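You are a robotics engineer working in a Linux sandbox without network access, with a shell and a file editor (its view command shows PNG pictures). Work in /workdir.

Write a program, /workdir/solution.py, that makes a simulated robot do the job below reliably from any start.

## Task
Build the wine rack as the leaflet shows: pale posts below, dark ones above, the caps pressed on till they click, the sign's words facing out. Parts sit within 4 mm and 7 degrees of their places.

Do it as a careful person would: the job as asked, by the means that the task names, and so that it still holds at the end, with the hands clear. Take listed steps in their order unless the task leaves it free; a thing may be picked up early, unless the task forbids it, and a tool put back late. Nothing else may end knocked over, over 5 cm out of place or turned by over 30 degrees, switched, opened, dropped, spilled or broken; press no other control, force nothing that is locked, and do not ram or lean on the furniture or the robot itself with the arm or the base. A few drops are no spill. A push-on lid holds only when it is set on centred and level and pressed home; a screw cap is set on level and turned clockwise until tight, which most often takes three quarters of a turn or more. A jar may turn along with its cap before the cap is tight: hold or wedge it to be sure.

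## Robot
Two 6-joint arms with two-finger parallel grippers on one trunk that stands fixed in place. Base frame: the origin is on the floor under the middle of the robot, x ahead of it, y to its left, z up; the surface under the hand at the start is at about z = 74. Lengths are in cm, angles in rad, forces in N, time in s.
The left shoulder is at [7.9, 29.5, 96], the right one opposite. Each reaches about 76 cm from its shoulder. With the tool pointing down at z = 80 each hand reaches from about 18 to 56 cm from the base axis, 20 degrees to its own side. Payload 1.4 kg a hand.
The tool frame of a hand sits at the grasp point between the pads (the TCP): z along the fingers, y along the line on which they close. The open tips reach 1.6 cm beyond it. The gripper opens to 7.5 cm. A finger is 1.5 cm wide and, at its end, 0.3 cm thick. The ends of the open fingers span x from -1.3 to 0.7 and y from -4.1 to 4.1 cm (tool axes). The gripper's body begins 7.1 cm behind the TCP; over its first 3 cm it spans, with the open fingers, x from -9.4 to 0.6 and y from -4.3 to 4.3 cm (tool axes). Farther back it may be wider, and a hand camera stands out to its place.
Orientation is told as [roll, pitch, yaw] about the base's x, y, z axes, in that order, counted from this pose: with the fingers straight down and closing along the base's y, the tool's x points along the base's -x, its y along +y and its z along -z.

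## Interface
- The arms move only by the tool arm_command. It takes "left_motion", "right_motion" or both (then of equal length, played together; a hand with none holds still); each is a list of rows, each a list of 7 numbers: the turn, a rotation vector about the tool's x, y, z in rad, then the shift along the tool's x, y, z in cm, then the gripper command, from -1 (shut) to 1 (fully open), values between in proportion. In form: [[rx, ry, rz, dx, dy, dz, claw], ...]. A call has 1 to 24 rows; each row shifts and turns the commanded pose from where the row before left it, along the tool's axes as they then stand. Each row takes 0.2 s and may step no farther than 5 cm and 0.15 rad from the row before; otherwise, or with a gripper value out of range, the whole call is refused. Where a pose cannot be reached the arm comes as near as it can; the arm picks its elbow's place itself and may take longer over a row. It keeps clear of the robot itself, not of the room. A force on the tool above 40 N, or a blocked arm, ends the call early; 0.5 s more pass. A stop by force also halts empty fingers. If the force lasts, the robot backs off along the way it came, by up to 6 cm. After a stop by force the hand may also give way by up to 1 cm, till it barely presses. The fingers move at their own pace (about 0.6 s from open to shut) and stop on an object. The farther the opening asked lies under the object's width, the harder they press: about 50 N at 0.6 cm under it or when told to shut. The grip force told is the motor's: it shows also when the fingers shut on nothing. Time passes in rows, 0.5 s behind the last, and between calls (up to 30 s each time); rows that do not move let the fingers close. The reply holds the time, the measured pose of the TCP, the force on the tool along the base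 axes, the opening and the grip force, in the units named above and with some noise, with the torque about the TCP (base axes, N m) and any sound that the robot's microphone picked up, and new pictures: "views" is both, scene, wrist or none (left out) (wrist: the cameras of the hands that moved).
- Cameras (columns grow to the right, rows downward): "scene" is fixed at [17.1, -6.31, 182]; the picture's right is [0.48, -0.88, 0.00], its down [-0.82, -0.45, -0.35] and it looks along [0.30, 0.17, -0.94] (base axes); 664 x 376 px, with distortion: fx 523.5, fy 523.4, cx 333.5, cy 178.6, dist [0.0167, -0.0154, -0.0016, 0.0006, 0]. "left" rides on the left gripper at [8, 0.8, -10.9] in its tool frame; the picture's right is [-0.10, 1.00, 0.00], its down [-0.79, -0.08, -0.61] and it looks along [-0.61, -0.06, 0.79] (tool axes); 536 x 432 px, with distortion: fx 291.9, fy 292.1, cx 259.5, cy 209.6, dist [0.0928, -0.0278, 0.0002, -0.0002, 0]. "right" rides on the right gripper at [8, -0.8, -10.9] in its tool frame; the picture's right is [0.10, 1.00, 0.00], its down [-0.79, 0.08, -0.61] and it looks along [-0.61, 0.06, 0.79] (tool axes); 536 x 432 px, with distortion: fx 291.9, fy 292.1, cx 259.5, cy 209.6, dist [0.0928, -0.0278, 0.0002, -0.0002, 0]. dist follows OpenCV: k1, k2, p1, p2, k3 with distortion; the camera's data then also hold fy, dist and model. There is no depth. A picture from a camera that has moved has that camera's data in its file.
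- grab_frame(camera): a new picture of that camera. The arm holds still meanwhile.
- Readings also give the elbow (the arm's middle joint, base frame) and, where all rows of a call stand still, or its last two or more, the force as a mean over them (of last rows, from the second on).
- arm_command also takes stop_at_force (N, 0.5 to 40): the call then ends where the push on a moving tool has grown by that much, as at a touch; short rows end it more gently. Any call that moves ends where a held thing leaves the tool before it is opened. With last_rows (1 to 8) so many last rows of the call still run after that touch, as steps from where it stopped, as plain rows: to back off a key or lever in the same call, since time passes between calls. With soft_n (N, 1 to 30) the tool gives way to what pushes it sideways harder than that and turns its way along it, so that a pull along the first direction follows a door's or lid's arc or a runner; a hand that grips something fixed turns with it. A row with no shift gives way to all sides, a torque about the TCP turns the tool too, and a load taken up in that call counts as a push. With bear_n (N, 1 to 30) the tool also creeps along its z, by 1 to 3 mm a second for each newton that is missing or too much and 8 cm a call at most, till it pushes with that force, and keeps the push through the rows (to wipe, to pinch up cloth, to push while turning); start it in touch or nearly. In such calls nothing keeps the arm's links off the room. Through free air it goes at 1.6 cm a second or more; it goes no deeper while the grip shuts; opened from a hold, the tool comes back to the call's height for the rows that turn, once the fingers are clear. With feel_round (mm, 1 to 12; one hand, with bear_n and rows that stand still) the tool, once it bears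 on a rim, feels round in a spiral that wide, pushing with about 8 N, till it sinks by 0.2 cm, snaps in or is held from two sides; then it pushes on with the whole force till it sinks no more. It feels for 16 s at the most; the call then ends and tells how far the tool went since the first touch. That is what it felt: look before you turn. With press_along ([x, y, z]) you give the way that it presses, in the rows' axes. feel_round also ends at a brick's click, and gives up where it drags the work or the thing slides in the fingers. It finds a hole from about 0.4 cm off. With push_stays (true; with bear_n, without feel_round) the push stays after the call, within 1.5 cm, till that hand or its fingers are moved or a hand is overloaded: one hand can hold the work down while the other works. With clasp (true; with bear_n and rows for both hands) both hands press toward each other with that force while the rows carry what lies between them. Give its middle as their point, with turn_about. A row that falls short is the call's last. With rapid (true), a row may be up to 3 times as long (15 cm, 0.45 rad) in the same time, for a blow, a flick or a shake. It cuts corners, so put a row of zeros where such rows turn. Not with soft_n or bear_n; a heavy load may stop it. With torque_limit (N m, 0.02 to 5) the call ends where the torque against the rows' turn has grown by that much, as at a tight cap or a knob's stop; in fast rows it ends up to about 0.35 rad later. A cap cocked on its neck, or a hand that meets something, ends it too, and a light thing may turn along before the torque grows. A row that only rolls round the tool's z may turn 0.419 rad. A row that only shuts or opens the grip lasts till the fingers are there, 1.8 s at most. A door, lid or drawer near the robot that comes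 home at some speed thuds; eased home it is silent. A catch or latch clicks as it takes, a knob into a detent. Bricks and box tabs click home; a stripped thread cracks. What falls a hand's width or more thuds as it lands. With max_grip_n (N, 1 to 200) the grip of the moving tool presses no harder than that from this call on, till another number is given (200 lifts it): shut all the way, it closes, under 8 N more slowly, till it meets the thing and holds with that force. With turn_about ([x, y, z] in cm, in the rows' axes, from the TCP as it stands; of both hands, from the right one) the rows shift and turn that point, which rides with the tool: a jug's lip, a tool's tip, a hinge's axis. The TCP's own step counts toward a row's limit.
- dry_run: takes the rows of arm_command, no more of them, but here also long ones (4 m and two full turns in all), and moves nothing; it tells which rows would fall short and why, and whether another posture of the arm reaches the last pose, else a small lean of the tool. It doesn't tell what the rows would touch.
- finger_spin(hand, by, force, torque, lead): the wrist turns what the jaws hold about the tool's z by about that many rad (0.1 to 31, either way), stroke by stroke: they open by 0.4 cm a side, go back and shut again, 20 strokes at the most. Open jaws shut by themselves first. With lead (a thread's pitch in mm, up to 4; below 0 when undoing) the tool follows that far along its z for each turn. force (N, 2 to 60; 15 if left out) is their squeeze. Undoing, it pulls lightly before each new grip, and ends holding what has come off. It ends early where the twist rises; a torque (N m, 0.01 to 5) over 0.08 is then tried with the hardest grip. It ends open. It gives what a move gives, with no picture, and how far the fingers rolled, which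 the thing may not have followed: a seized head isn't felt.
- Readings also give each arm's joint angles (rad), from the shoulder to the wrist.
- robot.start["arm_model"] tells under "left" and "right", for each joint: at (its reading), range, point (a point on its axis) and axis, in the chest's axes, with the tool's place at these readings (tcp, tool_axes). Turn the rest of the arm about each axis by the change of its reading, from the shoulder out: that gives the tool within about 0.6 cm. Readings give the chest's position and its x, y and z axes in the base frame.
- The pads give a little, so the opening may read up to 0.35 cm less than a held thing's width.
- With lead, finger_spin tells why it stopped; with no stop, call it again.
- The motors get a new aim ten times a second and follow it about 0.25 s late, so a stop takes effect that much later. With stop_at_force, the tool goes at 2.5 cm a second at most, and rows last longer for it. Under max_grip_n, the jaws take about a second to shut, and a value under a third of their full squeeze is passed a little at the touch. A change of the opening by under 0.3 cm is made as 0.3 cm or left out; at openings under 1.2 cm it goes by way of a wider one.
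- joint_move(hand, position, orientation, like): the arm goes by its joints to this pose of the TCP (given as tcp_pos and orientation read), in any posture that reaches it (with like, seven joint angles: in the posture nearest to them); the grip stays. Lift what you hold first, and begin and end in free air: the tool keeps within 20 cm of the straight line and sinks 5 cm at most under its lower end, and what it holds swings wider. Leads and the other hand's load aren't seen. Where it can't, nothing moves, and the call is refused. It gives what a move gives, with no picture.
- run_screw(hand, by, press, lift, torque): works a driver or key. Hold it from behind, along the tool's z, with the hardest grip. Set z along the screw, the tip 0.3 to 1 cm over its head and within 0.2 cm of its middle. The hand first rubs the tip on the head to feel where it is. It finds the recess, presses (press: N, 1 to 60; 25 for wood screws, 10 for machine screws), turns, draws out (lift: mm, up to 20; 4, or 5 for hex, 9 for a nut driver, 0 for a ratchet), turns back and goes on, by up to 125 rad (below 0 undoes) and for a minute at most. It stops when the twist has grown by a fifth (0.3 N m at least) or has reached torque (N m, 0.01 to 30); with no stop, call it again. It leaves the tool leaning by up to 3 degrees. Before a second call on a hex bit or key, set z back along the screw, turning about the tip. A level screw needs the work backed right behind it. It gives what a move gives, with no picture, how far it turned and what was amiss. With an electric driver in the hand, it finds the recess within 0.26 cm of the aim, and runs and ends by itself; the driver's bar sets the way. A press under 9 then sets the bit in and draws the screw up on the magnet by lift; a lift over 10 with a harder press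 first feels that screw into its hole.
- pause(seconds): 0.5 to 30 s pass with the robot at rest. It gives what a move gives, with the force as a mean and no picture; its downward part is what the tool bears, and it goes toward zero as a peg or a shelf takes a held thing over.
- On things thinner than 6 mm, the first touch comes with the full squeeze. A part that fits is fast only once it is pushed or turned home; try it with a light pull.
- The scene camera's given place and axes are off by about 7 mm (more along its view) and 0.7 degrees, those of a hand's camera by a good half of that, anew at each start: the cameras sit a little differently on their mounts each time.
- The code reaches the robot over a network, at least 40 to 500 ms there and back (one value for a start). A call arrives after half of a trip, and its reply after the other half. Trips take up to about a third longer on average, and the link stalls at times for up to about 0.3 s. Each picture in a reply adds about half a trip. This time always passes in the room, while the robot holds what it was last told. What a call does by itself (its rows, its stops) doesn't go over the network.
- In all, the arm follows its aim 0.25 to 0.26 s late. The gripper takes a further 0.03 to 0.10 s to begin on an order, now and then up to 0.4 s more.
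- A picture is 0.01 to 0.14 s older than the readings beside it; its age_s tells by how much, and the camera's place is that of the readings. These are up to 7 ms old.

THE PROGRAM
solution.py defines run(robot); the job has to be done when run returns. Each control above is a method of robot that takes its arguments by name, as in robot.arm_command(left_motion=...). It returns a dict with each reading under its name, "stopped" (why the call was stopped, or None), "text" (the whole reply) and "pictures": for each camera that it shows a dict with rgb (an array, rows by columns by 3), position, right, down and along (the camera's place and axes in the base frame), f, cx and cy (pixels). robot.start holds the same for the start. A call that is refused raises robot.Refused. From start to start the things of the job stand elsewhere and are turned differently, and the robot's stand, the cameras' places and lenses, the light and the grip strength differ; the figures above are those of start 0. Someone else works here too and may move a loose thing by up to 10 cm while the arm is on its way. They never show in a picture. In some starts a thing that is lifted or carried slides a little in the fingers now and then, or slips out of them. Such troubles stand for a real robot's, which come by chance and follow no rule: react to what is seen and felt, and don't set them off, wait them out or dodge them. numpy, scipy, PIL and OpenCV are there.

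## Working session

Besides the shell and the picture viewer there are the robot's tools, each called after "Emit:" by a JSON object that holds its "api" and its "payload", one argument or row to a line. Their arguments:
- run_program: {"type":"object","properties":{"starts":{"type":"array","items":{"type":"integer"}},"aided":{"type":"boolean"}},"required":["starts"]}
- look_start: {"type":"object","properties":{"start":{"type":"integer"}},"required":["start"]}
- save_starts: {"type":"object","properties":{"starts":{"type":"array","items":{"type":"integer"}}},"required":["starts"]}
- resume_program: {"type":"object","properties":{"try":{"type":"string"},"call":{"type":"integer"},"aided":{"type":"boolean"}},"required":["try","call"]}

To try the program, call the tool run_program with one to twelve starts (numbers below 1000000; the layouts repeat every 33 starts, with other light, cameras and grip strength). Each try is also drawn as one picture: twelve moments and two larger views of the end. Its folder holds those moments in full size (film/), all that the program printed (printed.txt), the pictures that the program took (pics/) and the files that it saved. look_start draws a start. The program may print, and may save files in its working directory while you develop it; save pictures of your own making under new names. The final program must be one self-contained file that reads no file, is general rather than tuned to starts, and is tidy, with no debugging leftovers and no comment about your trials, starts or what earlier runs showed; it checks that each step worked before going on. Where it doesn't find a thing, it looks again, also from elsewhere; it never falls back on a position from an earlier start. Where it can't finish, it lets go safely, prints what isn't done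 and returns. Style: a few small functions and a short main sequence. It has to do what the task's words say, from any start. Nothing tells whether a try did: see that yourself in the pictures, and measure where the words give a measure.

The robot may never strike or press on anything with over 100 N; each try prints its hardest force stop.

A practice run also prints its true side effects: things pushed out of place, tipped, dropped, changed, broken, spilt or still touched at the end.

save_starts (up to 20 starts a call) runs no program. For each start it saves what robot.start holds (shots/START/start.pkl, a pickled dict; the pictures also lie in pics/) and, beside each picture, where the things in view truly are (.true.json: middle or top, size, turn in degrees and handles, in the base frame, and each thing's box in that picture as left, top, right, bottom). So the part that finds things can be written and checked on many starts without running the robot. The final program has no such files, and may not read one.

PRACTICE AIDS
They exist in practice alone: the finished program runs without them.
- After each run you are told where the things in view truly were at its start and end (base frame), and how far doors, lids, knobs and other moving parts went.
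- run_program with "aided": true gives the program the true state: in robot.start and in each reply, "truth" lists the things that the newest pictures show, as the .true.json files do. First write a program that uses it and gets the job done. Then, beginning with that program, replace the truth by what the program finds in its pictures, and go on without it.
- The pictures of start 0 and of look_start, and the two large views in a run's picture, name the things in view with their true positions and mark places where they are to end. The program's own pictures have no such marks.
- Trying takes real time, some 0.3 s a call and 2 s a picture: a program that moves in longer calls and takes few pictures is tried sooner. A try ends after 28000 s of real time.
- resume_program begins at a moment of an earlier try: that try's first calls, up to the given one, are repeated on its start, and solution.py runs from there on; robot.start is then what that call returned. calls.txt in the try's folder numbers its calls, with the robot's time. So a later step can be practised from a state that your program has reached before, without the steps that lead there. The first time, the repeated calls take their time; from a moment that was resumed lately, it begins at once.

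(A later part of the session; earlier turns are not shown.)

```bash
cd /workdir; cat src/i_survey.py src/j_plan.py
```

```text
# ---------------------------------------------------------------- taking stock

KIT = {"mat": 1, "rail": 6, "pale post": 4, "dark post": 4, "cap": 4, "stand": 1, "sign": 1}
# Where the left and the right hand look from: x, y, z, yaw and lean in degrees.
TOUR = [((34, 20, 98, -15, 5), (27, -28, 98, 10, -10)), ((38, 16, 98, -60, 15), (40, -32, 98, 0, 20)),
        ((29, 32, 99, -30, -8), (44, -28, 98, 50, 5)), ((30, 46, 98, 0, -5), (28, -6, 98, 15, -8)),
        ((40, 46, 98, 0, 20), (38, -2, 98, 60, 15)), ((42, 38, 98, 75, 10), (40, -14, 98, -45, 10))]


def is_seen(tally, part):
    return share(tally, part) > (0.25 if part.kind == "sign" else 0.42)


def fit_each(rig, views):
    """Fits earlier pictures one by one, each with the arms as they then stood."""
    now, tally = rig.reply, {}
    for view in views:
        rig.take(view.reply)
        for part, counts in rig.scene.fit([view]).items():
            tally[part] = tally.get(part, 0) + counts
    rig.take(now)
    return tally


def set_down(rig, part, T, doubt):
    """Enters a part as standing loose at this pose."""
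    part.parent, part.T, part.fallen = None, T, False
    rig.scene.doubt(part, doubt * RESTING)
    if part not in rig.scene.parts:
        rig.scene.parts.append(part)


def mislay(rig, part):
    """Enters a part as lost, with the place where it last was."""
    part.parent, part.T = None, part.world()
    rig.scene.parts.remove(part)
    rig.missing.append(part)


def ground(rig, T):
    """The pose set level on the table, or on the mat if it is over it."""
    mats = [part for part in rig.scene.parts if part.kind == "mat" and footprint(T[:2, 3], part.T, LOOKS["mat"][2:]) > 0]
    return flat(*T[:2, 3], TABLE + MAT * len(mats), heading(T))


def fit_base(rig, views):
    """Fits the pictures in which the base matches best first, so that a doubtful one cannot mislead the estimate."""
    waiting = list(views)
    for needed in (0.85, 0.75, 0.6):
        for view in list(waiting):
            before = rig.scene.snapshot()
            expected, hits = fit_each(rig, [view]).get(rig.base, (0, 0))
            if hits > needed * (expected + 10):
                waiting.remove(view)
            else:
                rig.scene.restore(before)
    return share(fit_each(rig, views), rig.base)


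def find_base(rig, views):
    """Finds the base, which way round it lies, and by it the first estimate of the arms' errors."""
    scene, T = rig.scene, next(candidates(views, "base", [], (0, -99, 99)))[1]
    set_down(rig, rig.base, T, 2.0)
    before, trials = scene.snapshot(), []
    for turn in (0, np.pi):
        scene.restore(before)
        rig.base.T = T @ flat(0, 0, 0, turn)
        trials.append((fit_base(rig, views), scene.snapshot()))
    best, state = max(trials, key=lambda trial: trial[0])
    log("base", [round(t[0], 2) for t in trials])  # dev
    scene.restore(state)
    scene.cov *= 4
    fit_each(rig, views)
    return best > 0.5


def places(rig, views, kind, refused):
    """Poses at which a part of this kind may stand, the likeliest first."""
    if kind == "sign":
        for stand in (part for part in rig.scene.parts if part.kind == "stand" and not refused):
            yield stand.T @ flat(0, 0, 0.4, np.pi * (stand.T[0, 1] < 0))
    taken = [part for part in rig.scene.parts if part.kind not in ("mat", "stand") and part.parent is None]
    for score, T in candidates(views, kind, taken + refused, rig.edges):
        if score < 0.22:
            return
        yield T if kind == "mat" else ground(rig, T @ flat(0, 0, 0, np.pi * (T[0, 1] < 0)))


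def find_missing(rig, views):
    """Looks in these pictures for the parts whose places are not known: first for all at once, then one by one."""
    refused = {kind: [] for kind in KIT}
    for attempt in range(7):
        tried = []
        for kind in KIT:
            wanted = [part for part in rig.missing if part.kind == kind][:1 if attempt else None]
            for part, T in zip(wanted, places(rig, views, kind, refused[kind])):
                set_down(rig, part, T, 0.5)
                rig.scene.loosen(part, [1.5 * (kind == "rail"), 0, 0, 0, 0, 0])
                tried.append(part)
        tally = fit_each(rig, views) if tried else {}
        log("found", [(p.kind, p.T[:2, 3].round(0).tolist(), round(share(tally, p), 2)) for p in tried])  # dev
        for part in tried:
            if is_seen(tally, part):
                rig.missing.remove(part)
            else:
                rig.scene.parts.remove(part)
                refused[part.kind] += [Part(part.kind, part.T)] if attempt else []


def tour(rig):
    replies = []
    rig.set_fingers(0.0, *rig.arms)
    for stop in TOUR:
        for arm, (x, y, z, yaw, lean) in zip(rig.arms, stop):
            rig.move(arm, arm.solve(pointing((x, y, z), *np.radians([yaw, lean])))[0])
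        replies.append(rig.shoot(*rig.arms))
    return replies


def take_stock(rig, replies):
    views = []
    for arm in rig.arms:
        pictures = [reply["pictures"][arm.side] for reply in replies]
        arm.camera.balance(pictures)
        rig.scene.measure_mount(arm.camera, arm.camera.fingertip(pictures))
    for reply in replies:
        rig.take(reply)
        views += rig.views(reply)
    if not find_base(rig, views):
        raise Trouble("the base is not to be seen")
    rig.edges = table_edges(views)
    rig.fixed = room(rig.edges)
    rig.missing = [Part(kind, np.eye(4)) for kind, count in KIT.items() for _ in range(count)]
    find_missing(rig, views)
# ---------------------------------------------------------------- choosing grasps and viewpoints

BACK = 4.5  # from how far back the fingers come in
DEPTH = {"rail": DOWEL, "sign": RIM - BOARD, "pale post": DOWEL - RAIL, "dark post": DOWEL - RAIL, "cap": DOWEL - RAIL}
ROLLS = (0, 8, -8, 16, -16, 24, -24, 32, -32)  # by so many degrees a rail turns itself square in the closing fingers


def grasp(x, height, depth, lean, yaw=0.0, roll=0.0):
    """The tool's pose on a part, the pads meeting it so far beyond the TCP."""
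    return pose((x, 0, height), (roll, 0, 0)) @ pointing((0, 0, 0), yaw, np.radians(lean)) @ shift(z=-depth)


class Handling:
    """A way to hold a kind of part: its width there, the grasps with their costs, and the part's symmetry."""

    def __init__(self, width, grasps, symmetry, rolls=(0,), sink=0.0):
        self.width, self.opening, self.sink = width, width + 1.6, sink
        self.grasps, self.costs = (np.array(column) for column in zip(*grasps))
        self.turns = np.array([flat(0, 0, 0, 2 * np.pi * i / symmetry) for i in range(symmetry)])
        self.ways = np.array([turn @ pose((0, 0, 1.4), (a, 0, 0)) @ shift(z=-1.4) for turn in self.turns for a in np.radians(rolls)])
        self.lifts = np.array([shift(z=1.6 * abs(np.sin(a))) for a in np.radians(rolls)] * symmetry)
        self.way_costs = np.tile(np.abs(rolls) / 6, symmetry)


POSTS = Handling(2.2, [(grasp(0, 5.6, 0, lean), abs(lean - 30) / 40) for lean in (-25, 15, 30, 40, 50, 58)], 18)
DOWELS = Handling(0.8, [(grasp(0, BOARD + 2.1, 0, lean), abs(lean - 20) / 40) for lean in (0, 20, 35, 48)], 18)
HANDLING = {
    "pale post": POSTS, "dark post": POSTS,
    "cap": Handling(2.2, [(grasp(0, 1.45, 0.8, lean), abs(lean) / 40) for lean in (-22, 0, 15, 28, 38, 45)], 18),
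    "rail": Handling(2.2, [(grasp(x, 2.0, 0.3, lean), (x != LANDS[0]) + abs(lean - 15) / 40)
                           for x in (0, *LANDS) for lean in (0, 15, 28, 40)], 2, ROLLS),
    "sign": Handling(0.6, [(grasp(x, 3.1, 0.3, lean, yaw), abs(x) / 4 + abs(lean - 15) / 40)
                           for x in (-1.6, 0, 1.6) for lean in (-15, 0, 15, 28, 38) for yaw in (0, np.pi)], 1)}


def across(places, rolls, leans=(-15, 0, 15, 28, 40), depth=0.9):
    """Grasps across a long part at some places (x, height), from the sides that these rolls turn up."""
    return [(grasp(x, height, depth, lean, 0, roll), abs(x) / 8 + abs(lean - 10) / 40)
            for x, height in places for roll in rolls for lean in leans]


def abreast(*heights):
    """Grasps on a post that lies."""
    return [(grasp(0, height, 0.9, side * lean), abs(lean - 90) / 60)
            for height in heights for side in (-1, 1) for lean in (48, 60, 75, 90, 105, 120, 132)]


SIDES, LYING_POSTS = (QUARTER, -QUARTER), [Handling(2.2, abreast(1.5, 3, 5.6), 18), Handling(0.8, abreast(10.4), 18)]
FALLEN = {  # more ways to hold parts that have fallen over
    "pale post": LYING_POSTS, "dark post": LYING_POSTS,
    "cap": [Handling(2.2, [(grasp(0, 1.1, 0.9, lean), abs(lean - 8) / 25) for lean in range(-170, 180, 12)], 18)],
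    "rail": [Handling(2.2, across([(x, 1.4) for x in (-8.4, 0, 8.4, *LANDS)], [np.pi]), 2, ROLLS[:5]),
             Handling(2.8, across([(x, 1.4) for x in LANDS], SIDES), 2, ROLLS[:5]),
             Handling(1.5, across([(x, 0.75) for x in (-8.4, 0, 8.4)], SIDES), 2, ROLLS[:5])],
    "sign": [Handling(4.2, across([(x, 2.1) for x in (-2.2, 2.2)], SIDES, (0, 15, 25), 1.6), 2, sink=0.5)]}


def stances(space, poses, grasps, opening, rise):
    """For each grasp and each pose of a part: what it costs to come in, hold it and raise it, and the joint angles."""
    arm, T = space.arm, poses @ grasps[:, None]
    q, reached = arm.solve(T)
    costs, held = np.full(reached.shape, np.inf), q[reached]
    if reached.any():
        T = T[reached]
        near, fits = arm.solve(np.array([T, shift(z=rise) @ T, T @ shift(z=-BACK)]), held)
        gaps = space.gaps(*arm.spheres(near, opening))
        fits &= gaps.min(-1) > 0.1
        costs[reached] = np.where(fits, arm.strain(near) + 2 * np.exp(-gaps.clip(0) / 0.8).sum(-1), np.inf).max(0)
    return costs, q


def as_held(rig, arm, poses, rise):
    """For some poses of a hand's load, what it costs to put it there with the grasp that it has, and the joint angles."""
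    costs, q = stances(rig.workspace(arm), poses, inv(arm.load.T)[None], arm.gap + 1.6, rise)
    return costs[0], q[0]


class Grips:
    """For each arm and grasp, the best way to hold a part at one place."""

    def __init__(self, rig, part, T, picking, among=None, handling=None):
        self.handling = handling = handling or HANDLING[part.kind]
        self.ways = inv(T) @ handling.lifts @ T @ handling.ways if picking else handling.turns
        found = [stances(rig.workspace(arm, part, among), T @ self.ways, handling.grasps, handling.opening,
                         3.5 if picking else DEPTH[part.kind] + 1.2) for arm in rig.arms]
        costs, self.angles = (np.array(column) for column in zip(*found))
        costs = costs + (handling.way_costs if picking else 0) + handling.costs[:, None] / 2 + rig.whim(costs.shape)
        self.cost, self.best = costs.min(-1), costs.argmin(-1)

    def of(self, choice):
        """The turn of the part's frame and the joint angles for one arm and grasp."""
        return self.ways[self.best[choice]], self.angles[choice][self.best[choice]]


def meeting(rig, giver, part, held, width, wanted):
    """Where the other hand can take over a part that is held so: both arms' joint angles, its turn and the grasp."""
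    taker, handling, rng = rig.other(giver), HANDLING[part.kind], np.random.default_rng(rig.troubles)
    g, t = np.indices((len(handling.grasps), len(handling.turns))).reshape(2, -1)
    holds, ours, theirs = held @ handling.turns[t] @ handling.grasps[g], hand_spheres(width + 1.6), hand_spheres(handling.opening)
    apart = np.min([(norm(apply(shift(z=away) @ holds @ shift(z=-back), theirs[:, :3])[:, :, None] - ours[:, :3])
                     - theirs[:, 3:] - ours[:, 3]).min((1, 2)) for away, back in ((0, 0), (0, 2), (0, BACK), (3, 0))], 0)
    extra = wanted[g] + np.where(apart > 0.4, 5 * np.exp(-apart), np.inf)
    side = np.sign(giver.pivots[0, 1])
    draws = rng.uniform([22, -26, 84, -1.9, -0.3, -2], [48, 26, 114, 0.6, 1.8, 2], (5000, 6))
    T = np.array([pointing(p, side * yaw, lean) @ flat(0, 0, 0, spin) for *p, yaw, lean, spin in draws])
    q, reached = giver.solve(T)
    T, q = T[reached & (giver.strain(q) < 2)], q[reached & (giver.strain(q) < 2)]
    options = T[:, None] @ holds
    outward = unit(T[:, None, :3, 3] - taker.pivots[0] - (0, 0, 25))
    awkward = options[..., 2, 0] / 2 - (options[..., :3, 2] * outward).sum(-1) + extra / 6 + rng.normal(0, 0.25, options.shape[:2])
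    i, j = np.arange(len(T)).repeat(3), np.argsort(awkward, 1)[:, :3].ravel()
    near, reached = taker.solve(np.array([options[i, j], options[i, j] @ shift(z=-BACK)]))
    costs = np.where(reached, taker.strain(near), np.inf).max(0) + giver.strain(q[i]) + extra[j] + (T[i, 2, 3] - 84) / 15
    kept = np.argsort(costs)[:min(600, np.isfinite(costs).sum())]
    if not len(kept):
        return None
    space, load = Space(None, TRUNK + rig.fixed, [other for other in rig.scene.parts if other is not part]), filling(part.kind)
    (a, a_radii), (b, b_radii) = giver.spheres(q[i[kept]]), taker.spheres(near[:, kept])
    room = np.min([space.gaps(a, a_radii).min(-1), space.gaps(b, b_radii).min((0, -1)),
                   space.gaps(apply(T[i[kept]] @ held, load[:, :3]), load[:, 3]).min(-1)], 0)
    limbs = (a_radii[:, None] > 3.9) | (b_radii > 3.9)
    between = np.array([(norm(x[:, None] - y) - a_radii[:, None] - b_radii)[limbs].min() for x, y in zip(a, b[0])])
    costs = np.where((room > 2.5) & (between > 5), costs[kept] + 4 * np.exp(-room / 4) + 8 * np.exp(-between / 4), np.inf)
    best = kept[costs.argmin()]
    log("meeting", giver.side, len(T), len(kept), costs.min(), T[i[best], :3, 3], "apart", apart[j[best]], "grasp", g[j[best]])  # dev
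    return (q[i[best]], near[0, best], handling.turns[t[j[best]]], handling.grasps[g[j[best]]]) if costs.min() < np.inf else None


def free_spots(rig, part, reserved=(), margin=2.5):
    """Poses on the table at which a part would stand well clear of all else."""
    if part.kind == "sign":
        return [stand.T @ flat(0, 0, 0.4, yaw) for stand in rig.scene.parts if stand.kind == "stand" for yaw in (0, np.pi)]
    front, right, left = rig.edges
    yaws = np.radians([90, 75, 105, 60, 120, 0]) if part.kind == "rail" else [0.0]
    spots = np.array([flat(x, y, TABLE, yaw) for x in np.arange(front + 3.5, 56, 1.4 * margin) for y in np.arange(-45, 56, 4) for yaw in yaws])
    spheres = filling(part.kind)
    points = apply(spots, spheres[:, :3])
    others = [other for other in rig.scene.parts if other is not part] + list(reserved)
    clear = Space(None, rig.fixed[1:], others).gaps(points, spheres[:, 3]).min(-1) > margin
    clear &= Space(None, [], [rig.base, *reserved]).gaps(points, spheres[:, 3]).min(-1) > margin + 3 * (part.kind != "rail")
    inside = (points[..., 0] > front + 3) & (points[..., 1] > right + 5) & (points[..., 1] < left - 3)
    return list(spots[clear & inside.all(1)])


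def thinned(spots, toward, count):
    """The spots nearest to a place that are not right beside each other."""
    kept = []
    for spot in sorted(spots, key=lambda T: norm(T[:2, 3] - toward)):
        if len(kept) < count and all(norm(spot[:2, 3] - T[:2, 3]) + 8 * abs(wrap(heading(spot) - heading(T))) > 5 for T in kept):
            kept.append(spot)
    return kept


def viewpoint(rig, arm, points, square_to=None, unlike=()):
    """The cost and the joint angles of a view on these points: steep and unlike some others, or square to a direction."""
    other, middle = rig.other(arm), points.mean(0)
    options = np.array(list(itertools.product(np.radians(np.arange(-150, 151, 15)), np.radians([12, 25, 37, 50, 65, 78]),
                                              (22, 29, 36, 44, 53), (-0.4, 0, 0.4))))
    T = np.array([flat(*middle, yaw) @ pose(turn=(0, up, 0)) @ shift(-far) @ pose(turn=(0, -up, 0)) @
                  pointing((0, 0, 0), aside, 1.27 - up) @ shift(*-arm.camera.T[:3, 3]) for yaw, up, far, aside in options])
    q, reached = arm.solve(T)
    reached &= np.isfinite(arm.strain(q))
    if not reached.any():
        return np.inf, arm.parked
    q, options, eyes = q[reached], options[reached], T[reached] @ arm.camera.T
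    spheres, load = arm.spheres(q, 0.0), [other.load] if other.load else []
    clear = Space(arm, TRUNK, []).gaps(*spheres).min(-1) > 1.5
    clear &= Space(arm, rig.fixed + rig.unknown(), rig.scene.parts).gaps(*spheres).min(-1) > 3.5
    room = Space(arm, [], load, other.coarse(other.q)).gaps(*spheres).min(-1)
    x, y = np.moveaxis(arm.camera.project(eyes, points)[0] - arm.camera.centre, -1, 0)
    shown = (np.abs(x) < 235) & (y > -185) & (y < np.clip(np.abs(x) - 90, -50, 100))
    rays = eyes[:, None, :3, 3] - points
    rays = points[:, None] + rays[:, :, None] * np.linspace(4.5 / norm(rays), 0.9, 16, axis=-1)[..., None]
    sight = Space(arm, [], rig.scene.parts, other.coarse(other.q))
    shown &= sight.gaps(rays).min(-1) > 0.3
    costs = 6 * (~shown).mean(1) + np.abs(x.mean(1)) / 200 + options[:, 2] / 12 + arm.strain(q) + 0.4 * norm(q - arm.q)
    costs += 1.5 * np.maximum(0, 8 - room) + rig.whim(len(q)) / 2
    if square_to is None:
        costs += 2.5 * np.maximum(0, 0.9 - options[:, 1])
    else:
        costs += 2.5 * np.abs(np.cos(options[:, 0] - square_to)) + 2 * np.abs(options[:, 1] - 0.65)
    for T in unlike:
        costs += 5 * np.exp(-norm(unit(eyes[:, :3, 3] - middle) - unit(T[:3, 3] - middle)) / 0.5)
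    costs[~clear | (room < 3)] = np.inf
    log("viewpoint", arm.side, costs.min(), np.degrees(options[costs.argmin(), :2]), options[costs.argmin(), 2], shown[costs.argmin()].mean())  # dev
    return costs.min(), q[costs.argmin()] if costs.min() < np.inf else arm.parked
```

```bash
cd /workdir; cat src/k_skills.py
```

```text
# ---------------------------------------------------------------- picking up and setting down

IN_HAND = np.array([0.25, 0.02, 0.25, 0.006, 0.04, 0.006])  # doubt about a held part, in the tool's axes
SEATED = np.array([0.05, 0.05, 0.03, 0.003, 0.003, 0.003])


class Seat:
    """Where a part belongs: on one or two of the corners' dowels at a level, or in the slot."""

    def __init__(self, rig, kind, corners=(), level=0):
        self.rig, self.kind, self.corners, self.level = rig, kind, corners, level
        self.part, self.wanted = None, None

    def posts(self):
        return [self.rig.posts.get((corner, self.level - 1)) for corner in self.corners]

    def local(self):
        if not self.corners:
            return shift(0, SLOT, BOARD)
        feet = np.array([apply(post.T, (0, 0, POST)) if post else (*corner, BOARD + self.level * (RAIL + POST))
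                         for corner, post in zip(self.corners, self.posts())])
        if self.kind != "rail":
            return shift(*feet[0]) @ shift(z=RAIL)
        return flat(*feet.mean(0), np.arctan2(*(feet[1] - feet[0])[1::-1]))

    def pose(self):
        return self.rig.base.world() @ self.local()

    def holds(self, part, slack=0.42):
        """Whether a part is down in this seat, or no more than so far above it."""
        miss = min((offsets(part, self, self.pose() @ turn) for turn in HANDLING[self.kind].turns), key=lambda m: norm(m).max())
        upright = part.world()[2, 2] > 0.99
        return upright and norm(miss[:, :2]).max() < 0.65 and np.abs(miss[:, 2]).max() < slack

    def receive(self, part):
        """Enters a part as sitting here."""
        turn = min(HANDLING[self.kind].turns, key=lambda turn: abs(wrap(heading(self.pose() @ turn) - heading(part.world()))))
        part.parent, part.T, part.fallen, self.part = self.rig.base, self.local() @ turn, False, part
        self.rig.scene.doubt(part, SEATED)
        for post in self.posts():
            (post or self.rig.base).under.append(part)
        if "post" in self.kind:
            self.rig.posts[self.corners[0], self.level] = part

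    def marks(self):
        """The points of the part, in its own frame, that have to meet the seat."""
        half = {"rail": SPAN, "sign": 3.5}.get(self.kind, 0.0)
        return np.array([(-half, 0, 0), (half, 0, 0)])

    def entry(self, end):
        """The part's poses, from its seat, right over it, just caught, and on the way in."""
        depth = DEPTH[self.kind]
        if self.kind != "sign":
            return [shift(z=depth + 0.4), shift(z=depth - 1.35)]
        # the slot has no lead-in: one corner goes first, and then along the slot to its end
        return [shift(end * x, 0, depth + z) @ pose(turn=(0, end * tilt, 0)) @ shift(-end * 3.5)
                for x, z, tilt in ((2.7, 0.35, 0.17), (2.7, -1.05, 0.17), (4.0, -1.0, 0.17), (3.9, -1.15, 0))]


class Spot:
    """A place on the table."""

    def __init__(self, T):
        self.T = T

    def pose(self):
        return self.T


def park(rig, arm):
    rig.move(arm, arm.parked, 0.0)
    if arm.astray:
        rig.align(arm)


def make_room(rig, arm, postures):
    """Parks the other arm if it is near any of these postures."""
    other = rig.other(arm)
    if Space(arm, [], [], other.coarse(other.q)).gaps(*arm.spheres(postures)).min() < 7:
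        park(rig, other)


def check(rig, part, *arms):
    """Looks at a part anew, and makes sure that it is where it is thought to be."""
    rig.scene.shake(part, 0.3)
    if not is_seen(rig.look(*arms, at=part), part) and part.parent is None:
        mislay(rig, part)
        raise Trouble(f"the {part.kind} is not where it was")


def close_in(rig, arm, part, hold):
    """Takes a close look at a part and brings the open fingers to this pose on it."""
    for _ in range(3):
        check(rig, part, *(rig.arms if part.parent else [arm]))
        T = part.world() @ hold
        if norm(twist(inv(T) @ arm.world())[:2]) < 1.3:
            break
        rig.glide(arm, T @ shift(z=-BACK), learn=0.7)
    rig.glide(arm, T @ shift(z=-BACK + 0.5), T @ shift(z=-BACK + 1.3), learn=0.9)
    rig.glide(arm, T)


def pick(rig, arm, part, handling, G, way, q):
    """Takes a part up, from where it lies or from the other hand."""
    other = rig.other(arm)
    rig.move(arm, arm.solve(part.world() @ way @ G @ shift(z=-BACK), q)[0], handling.opening)
    close_in(rig, arm, part, way @ G @ shift(z=handling.sink))
    rig.set_fingers(0.0, arm)
    log("gripped", part.kind, arm.gap, twist(inv(part.world() @ way @ G) @ arm.world()))  # dev
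    if abs(arm.gap - handling.width + 0.1) > 0.35:
        if other.load is not part:
            mislay(rig, part)
        raise Trouble(f"the grip on the {part.kind} failed")
    arm.load, arm.grip.T, part.parent, part.T = part, np.eye(4), arm.grip, inv(G)
    rig.scene.doubt(arm.grip, IN_HAND)
    rig.scene.doubt(part, np.zeros(6))
    if other.load is part:
        return let_go(rig, other)
    rig.glide(arm, shift(z=3.5) @ arm.world(), learn=0.7)
    rig.lift_clear(arm)


def tool_at(arm, T):
    """The tool's pose that holds its load at this pose."""
    return T @ inv(arm.grip.T @ arm.load.T)


def offsets(part, seat, T):
    """By how much the part's marks miss those of a part at this pose."""
    return apply(part.world(), seat.marks()) - apply(T, seat.marks())


def let_go(rig, arm):
    arm.load = None
    rig.set_fingers(min(7.5, arm.gap + 1.7), arm)
    rig.withdraw(arm, back=6.5)


def catch(rig, arm, seat, turn):
    """Lines the load up over its seat by the pictures of both hands, and tries till it goes a little way on."""
    part = arm.load
    over, caught, *onward = min(map(seat.entry, (-1, 1)), key=lambda entry: as_held(
        rig, arm, seat.pose() @ np.array(entry) @ turn, 1)[0].max())

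    def hover(aside, within):
        T = seat.pose() @ aside @ over @ turn
        rig.hover(arm, tool_at(arm, T), apply(T, seat.marks()), within)
    hover(shift(z=0.5), 1.0)
    for attempt in range(10):
        aside = flat(0, 0, 0, 2.4 * attempt) @ shift(0.07 * np.sqrt(max(0, attempt - 1))) @ flat(0, 0, 0, -2.4 * attempt)
        for _ in range(3 if attempt % 3 == 0 else 1):
            before = offsets(part, seat, seat.pose() @ turn)
            if attempt % 3 == 0:
                rig.scene.loosen(arm.grip, 0.4 * IN_HAND)
                tally = rig.look(*rig.arms, at=part)
                log("look: change", offsets(part, seat, seat.pose() @ turn) - before, "share", share(tally, part), "grip", twist(arm.grip.T))  # dev
            change = np.abs(offsets(part, seat, seat.pose() @ turn) - before).max()
            hover(aside, 0.07)
            if change < 0.12:
                break
        T = seat.pose() @ aside @ caught @ turn
        log("hover", offsets(part, seat, T))  # dev
        rig.glide(arm, tool_at(arm, T), pace=0.4)
        rig.scene.drift(arm, 0.3)
        log("PROBE", part.kind, attempt, offsets(part, seat, T), twist(aside)[:2])  # dev
        if offsets(part, seat, T)[:, 2].max() < 0.5 * (over[2, 3] - caught[2, 3]) - 0.15:
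            return rig.glide(arm, *(tool_at(arm, seat.pose() @ step @ turn) for step in onward + [shift(z=-0.1)]), pace=0.6)
    raise Trouble(f"the {part.kind} does not go on")


def press_home(rig, arm):
    """Presses a cap on, harder each time, and tells whether it has clicked; other parts only get a touch."""
    for force in (18, 25, 33) if arm.load.kind == "cap" else (3,):
        rig.press(arm, force)
        log("push", force, arm.force, rig.sounds)  # dev
        if arm.load.kind == "cap" and ("snap" in rig.sounds or "click" in rig.sounds):
            return True
    return False


def put_on(rig, arm, seat, turn, q):
    part, depth, watcher = arm.load, DEPTH[arm.load.kind], rig.other(arm)
    for post in seat.posts():
        (post or rig.base).under.append(part)
    over, reached = arm.solve(np.array([tool_at(arm, shift(z=depth + z) @ seat.pose() @ turn) for z in (2.2, 1.7, 1.2)]), q)
    rig.move(arm, over[np.argmax(reached & np.isfinite(arm.strain(over)) | [False, False, True])])
    rig.move(watcher, viewpoint(rig, watcher, apply(shift(z=depth) @ seat.pose(), seat.marks()), heading(arm.world()))[1], 0.0)
    for _ in range(3):
        rig.sounds = ""
        catch(rig, arm, seat, turn)
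        clicked = press_home(rig, arm)
        rig.scene.loosen(arm.grip, IN_HAND)
        rig.scene.drift(arm, 1.0)
        tally = rig.look(*rig.arms, at=part)
        miss = offsets(part, seat, seat.pose() @ turn)
        log("SEATED?", miss, "share", share(tally, part), "click" * clicked, "grip", twist(arm.grip.T))  # dev
        if clicked or part.kind != "cap" and seat.holds(part):
            seat.receive(part)
            return let_go(rig, arm)
        if part.kind != "cap" and seat.holds(part, 0.6 * depth):
            set_down(rig, part, part.world(), 0.1)
            rig.scene.loosen(part, [0, 0, 0.6, 0, 0.04 * (part.kind == "rail"), 0])
            let_go(rig, arm)
            return check(rig, part, *rig.arms)
        rig.withdraw(arm, up=max(0.5, depth + 0.8 - miss[:, 2].min()))
    raise Trouble(f"the {part.kind} does not go on")


def put_down(rig, arm, spot, turn, q):
    """Lowers the load onto the table; unless it stands upright there, it is then to be found anew."""
    part, T = arm.load, spot.T @ turn
    rig.move(arm, arm.solve(tool_at(arm, shift(z=3) @ T), q)[0])
    rig.look(arm, at=part)
    rig.hover(arm, tool_at(arm, shift(z=0.8) @ T), T[None, :3, 3], 0.3)
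    rig.glide(arm, tool_at(arm, shift(z=-0.3) @ T), pace=0.5)
    if T[2, 2] < 0.999:
        mislay(rig, part)
        return let_go(rig, arm)
    set_down(rig, part, flat(*part.world()[:2, 3], T[2, 3], heading(part.world())), 0.3)
    let_go(rig, arm)
    check(rig, part, arm)


def carry(rig, part, goal, taking, leaving):
    """Takes a part to a seat or a spot with the best arm and grasp."""
    costs = taking.cost + leaving.cost
    choice = np.unravel_index(costs.argmin(), costs.shape)
    arm, (way, q_take), (turn, q_leave) = rig.arms[choice[0]], taking.of(choice), leaving.of(choice)
    log("CARRY", part.kind, part.world()[:3, 3], "to", goal.pose()[:3, 3], arm.side, "grasp", choice[1], "way", taking.best[choice], "cost", taking.cost[choice], leaving.cost[choice])  # dev
    make_room(rig, arm, np.linspace(q_take, q_leave, 7))
    pick(rig, arm, part, taking.handling, taking.handling.grasps[choice[1]], way, q_take)
    (put_on if isinstance(goal, Seat) else put_down)(rig, arm, goal, turn, q_leave)


def loose(rig, kind):
    return [part for part in rig.scene.parts if part.kind == kind and part.parent is None]


def stage(rig, part, spots, onward=None, among=None):
    """Carries a part to the best of the first few spots from which it can later be taken on, if there is one."""
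    taking, options = Grips(rig, part, part.T, True), []
    for T in spots if np.isfinite(taking.cost).any() else []:
        now = Grips(rig, part, T, False)
        later = Grips(rig, part, T, False, among) if among else now
        cost = (taking.cost + now.cost).min() + (later.cost + (onward or later).cost).min()
        options += [(cost, T, now)] if np.isfinite(cost) else []
        if len(options) == 4:
            break
    if options:
        _, T, now = min(options, key=lambda option: option[0])
        carry(rig, part, Spot(T), taking, now)
    return bool(options)


def tipped(part):
    """The pose, from a spot, in which a held part comes nearest to standing (a cap) or lies flattest (others)."""
    options = [pointing((0, 0, 0), 0, lean) @ part.T for lean in np.radians([-30, -15, 0, 15, 28, 40])]
    T = min(options, key=lambda T: -T[2, 2] if part.kind == "cap" else np.ptp(apply(T, part.shape.points)[:, 2]))
    return shift(*-apply(T, part.shape.middle)[:2], -apply(T, part.shape.points)[:, 2].min()) @ T


def set_aside(rig, arm):
    """Puts what a hand holds on a free spot, upright if the grasp allows it."""
    part = arm.load
    for margin, lie in itertools.product((2.5, 1.2), (np.eye(4), tipped(part))):
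        spots = np.array(thinned(free_spots(rig, part, margin=margin), (32, arm.pivots[0, 1] / 1.5), 40)).reshape(-1, 1, 4, 4)
        turns = HANDLING[part.kind].turns @ lie
        costs, q = as_held(rig, arm, (spots @ turns).reshape(-1, 4, 4), 3) if len(spots) else ([np.inf], None)
        if np.min(costs) < np.inf:
            spot, turn = divmod(np.argmin(costs + np.arange(len(costs)) / len(costs) * 2), len(turns))
            log("ASIDE", part.kind, spots[spot, 0, :2, 3], "tilt", np.degrees(np.arccos(lie[2, 2])))  # dev
            make_room(rig, arm, np.linspace(arm.q, q[spot * len(turns) + turn], 7))
            return put_down(rig, arm, Spot(spots[spot, 0]), turns[turn], q[spot * len(turns) + turn])
    raise Trouble(f"there is no room to put the {part.kind} down")


def wishes(rig, part, seat):
    """For each arm, what each grasp is worth to it when it takes a part over."""
    return np.minimum(Grips(rig, part, seat.pose(), False).cost, 15 + HANDLING[part.kind].costs)


def deliver(rig, arm, seat):
    """Puts the load on its seat; if the grasp does not allow that, it hands the load over or puts it down."""
    part, handling, taker = arm.load, HANDLING[seat.kind], rig.other(arm)
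    costs, q = as_held(rig, arm, seat.pose() @ handling.turns, DEPTH[part.kind] + 1.2)
    log("DELIVER", part.kind, arm.side, costs.min())  # dev
    if costs.min() < (5 if part.fallen else np.inf):
        make_room(rig, arm, np.linspace(arm.q, q[costs.argmin()], 7))
        return put_on(rig, arm, seat, handling.turns[costs.argmin()], q[costs.argmin()])
    plan = part.kind != "cap" and meeting(rig, arm, part, arm.grip.T @ part.T, arm.gap, wishes(rig, part, seat)[rig.arms.index(taker)])
    if not plan:
        return set_aside(rig, arm)
    q_giver, q_taker, turn, G = plan
    park(rig, taker)
    rig.move(arm, q_giver)
    pick(rig, taker, part, handling, G, turn, q_taker)
    part.fallen = False


def salvage(rig, part, seat):
    """Picks a part up, however it lies, if there is a grasp from which it can be taken on."""
    options, wanted = [], wishes(rig, part, seat) if part.kind != "cap" else np.zeros((2, 1))
    for handling in [HANDLING[part.kind]] + FALLEN[part.kind] * part.fallen:
        taking = Grips(rig, part, part.T, True, handling=handling)
        leaving = Grips(rig, part, seat.pose(), False, handling=handling).cost if seat else taking.cost + np.inf
        costs = taking.cost + np.where(leaving < 5, leaving, 6 + (wanted.min(1)[::-1, None] > 14) * 4)
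        options += [(costs[choice], leaving[choice] < 5, taking, choice) for choice in zip(*np.nonzero(costs < np.inf))]
    for cost, direct, taking, choice in sorted(options, key=lambda option: option[0])[:8]:
        arm, G, (way, q) = rig.arms[choice[0]], taking.handling.grasps[choice[1]], taking.of(choice)
        if direct or part.kind == "cap" or meeting(rig, arm, part, inv(G), taking.handling.width, wanted[1 - choice[0]]):
            log("SALVAGE", part.kind, arm.side, taking.handling.width, choice[1], cost, direct, len(options))  # dev
            park(rig, rig.other(arm))
            pick(rig, arm, part, taking.handling, G, way, q)
            return True
    return False


def fetch(rig, seat):
    """Takes a part straight to its seat, or else into a hand or to a spot from which it can be taken there."""
    parts = sorted(loose(rig, seat.kind), key=lambda part: part.T[0, 3])
    if any(salvage(rig, part, seat) for part in parts if part.fallen):
        return
    parts = [part for part in parts if not part.fallen][:1 if seat.kind == "rail" and rig.troubles < 2 else 6]
    if not parts:
        raise Trouble(f"no {seat.kind} can be reached")
    takings = {part: Grips(rig, part, part.T, True) for part in parts}
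    leaving = Grips(rig, parts[0], seat.pose(), False)
    part = min(parts, key=lambda part: (takings[part].cost + leaving.cost).min() + 5 * (part is not seat.wanted))
    if np.isfinite(takings[part].cost + leaving.cost).any():
        return carry(rig, part, seat, takings[part], leaving)
    part = min(parts, key=lambda part: takings[part].cost.min())
    spots = thinned(free_spots(rig, part), (32, (part.T[1, 3] + seat.pose()[1, 3]) / 2), 30)
    if not (stage(rig, part, spots, leaving) or part.kind != "cap" and salvage(rig, part, seat)):
        raise Trouble(f"there is no way to bring the {part.kind} to its seat")


def bring(rig, seat):
    """Takes a part one stage nearer to its seat, and tells whether the seat is filled."""
    holders = [arm for arm in rig.arms if arm.load]
    seated = [part for part in loose(rig, seat.kind) if seat.holds(part) and seat.kind != "cap"]
    if seated:
        seat.receive(seated[0])
    elif holders:
        deliver(rig, holders[0], seat)
    elif not seat.part:
        fetch(rig, seat)
    return seat.part is not None
```

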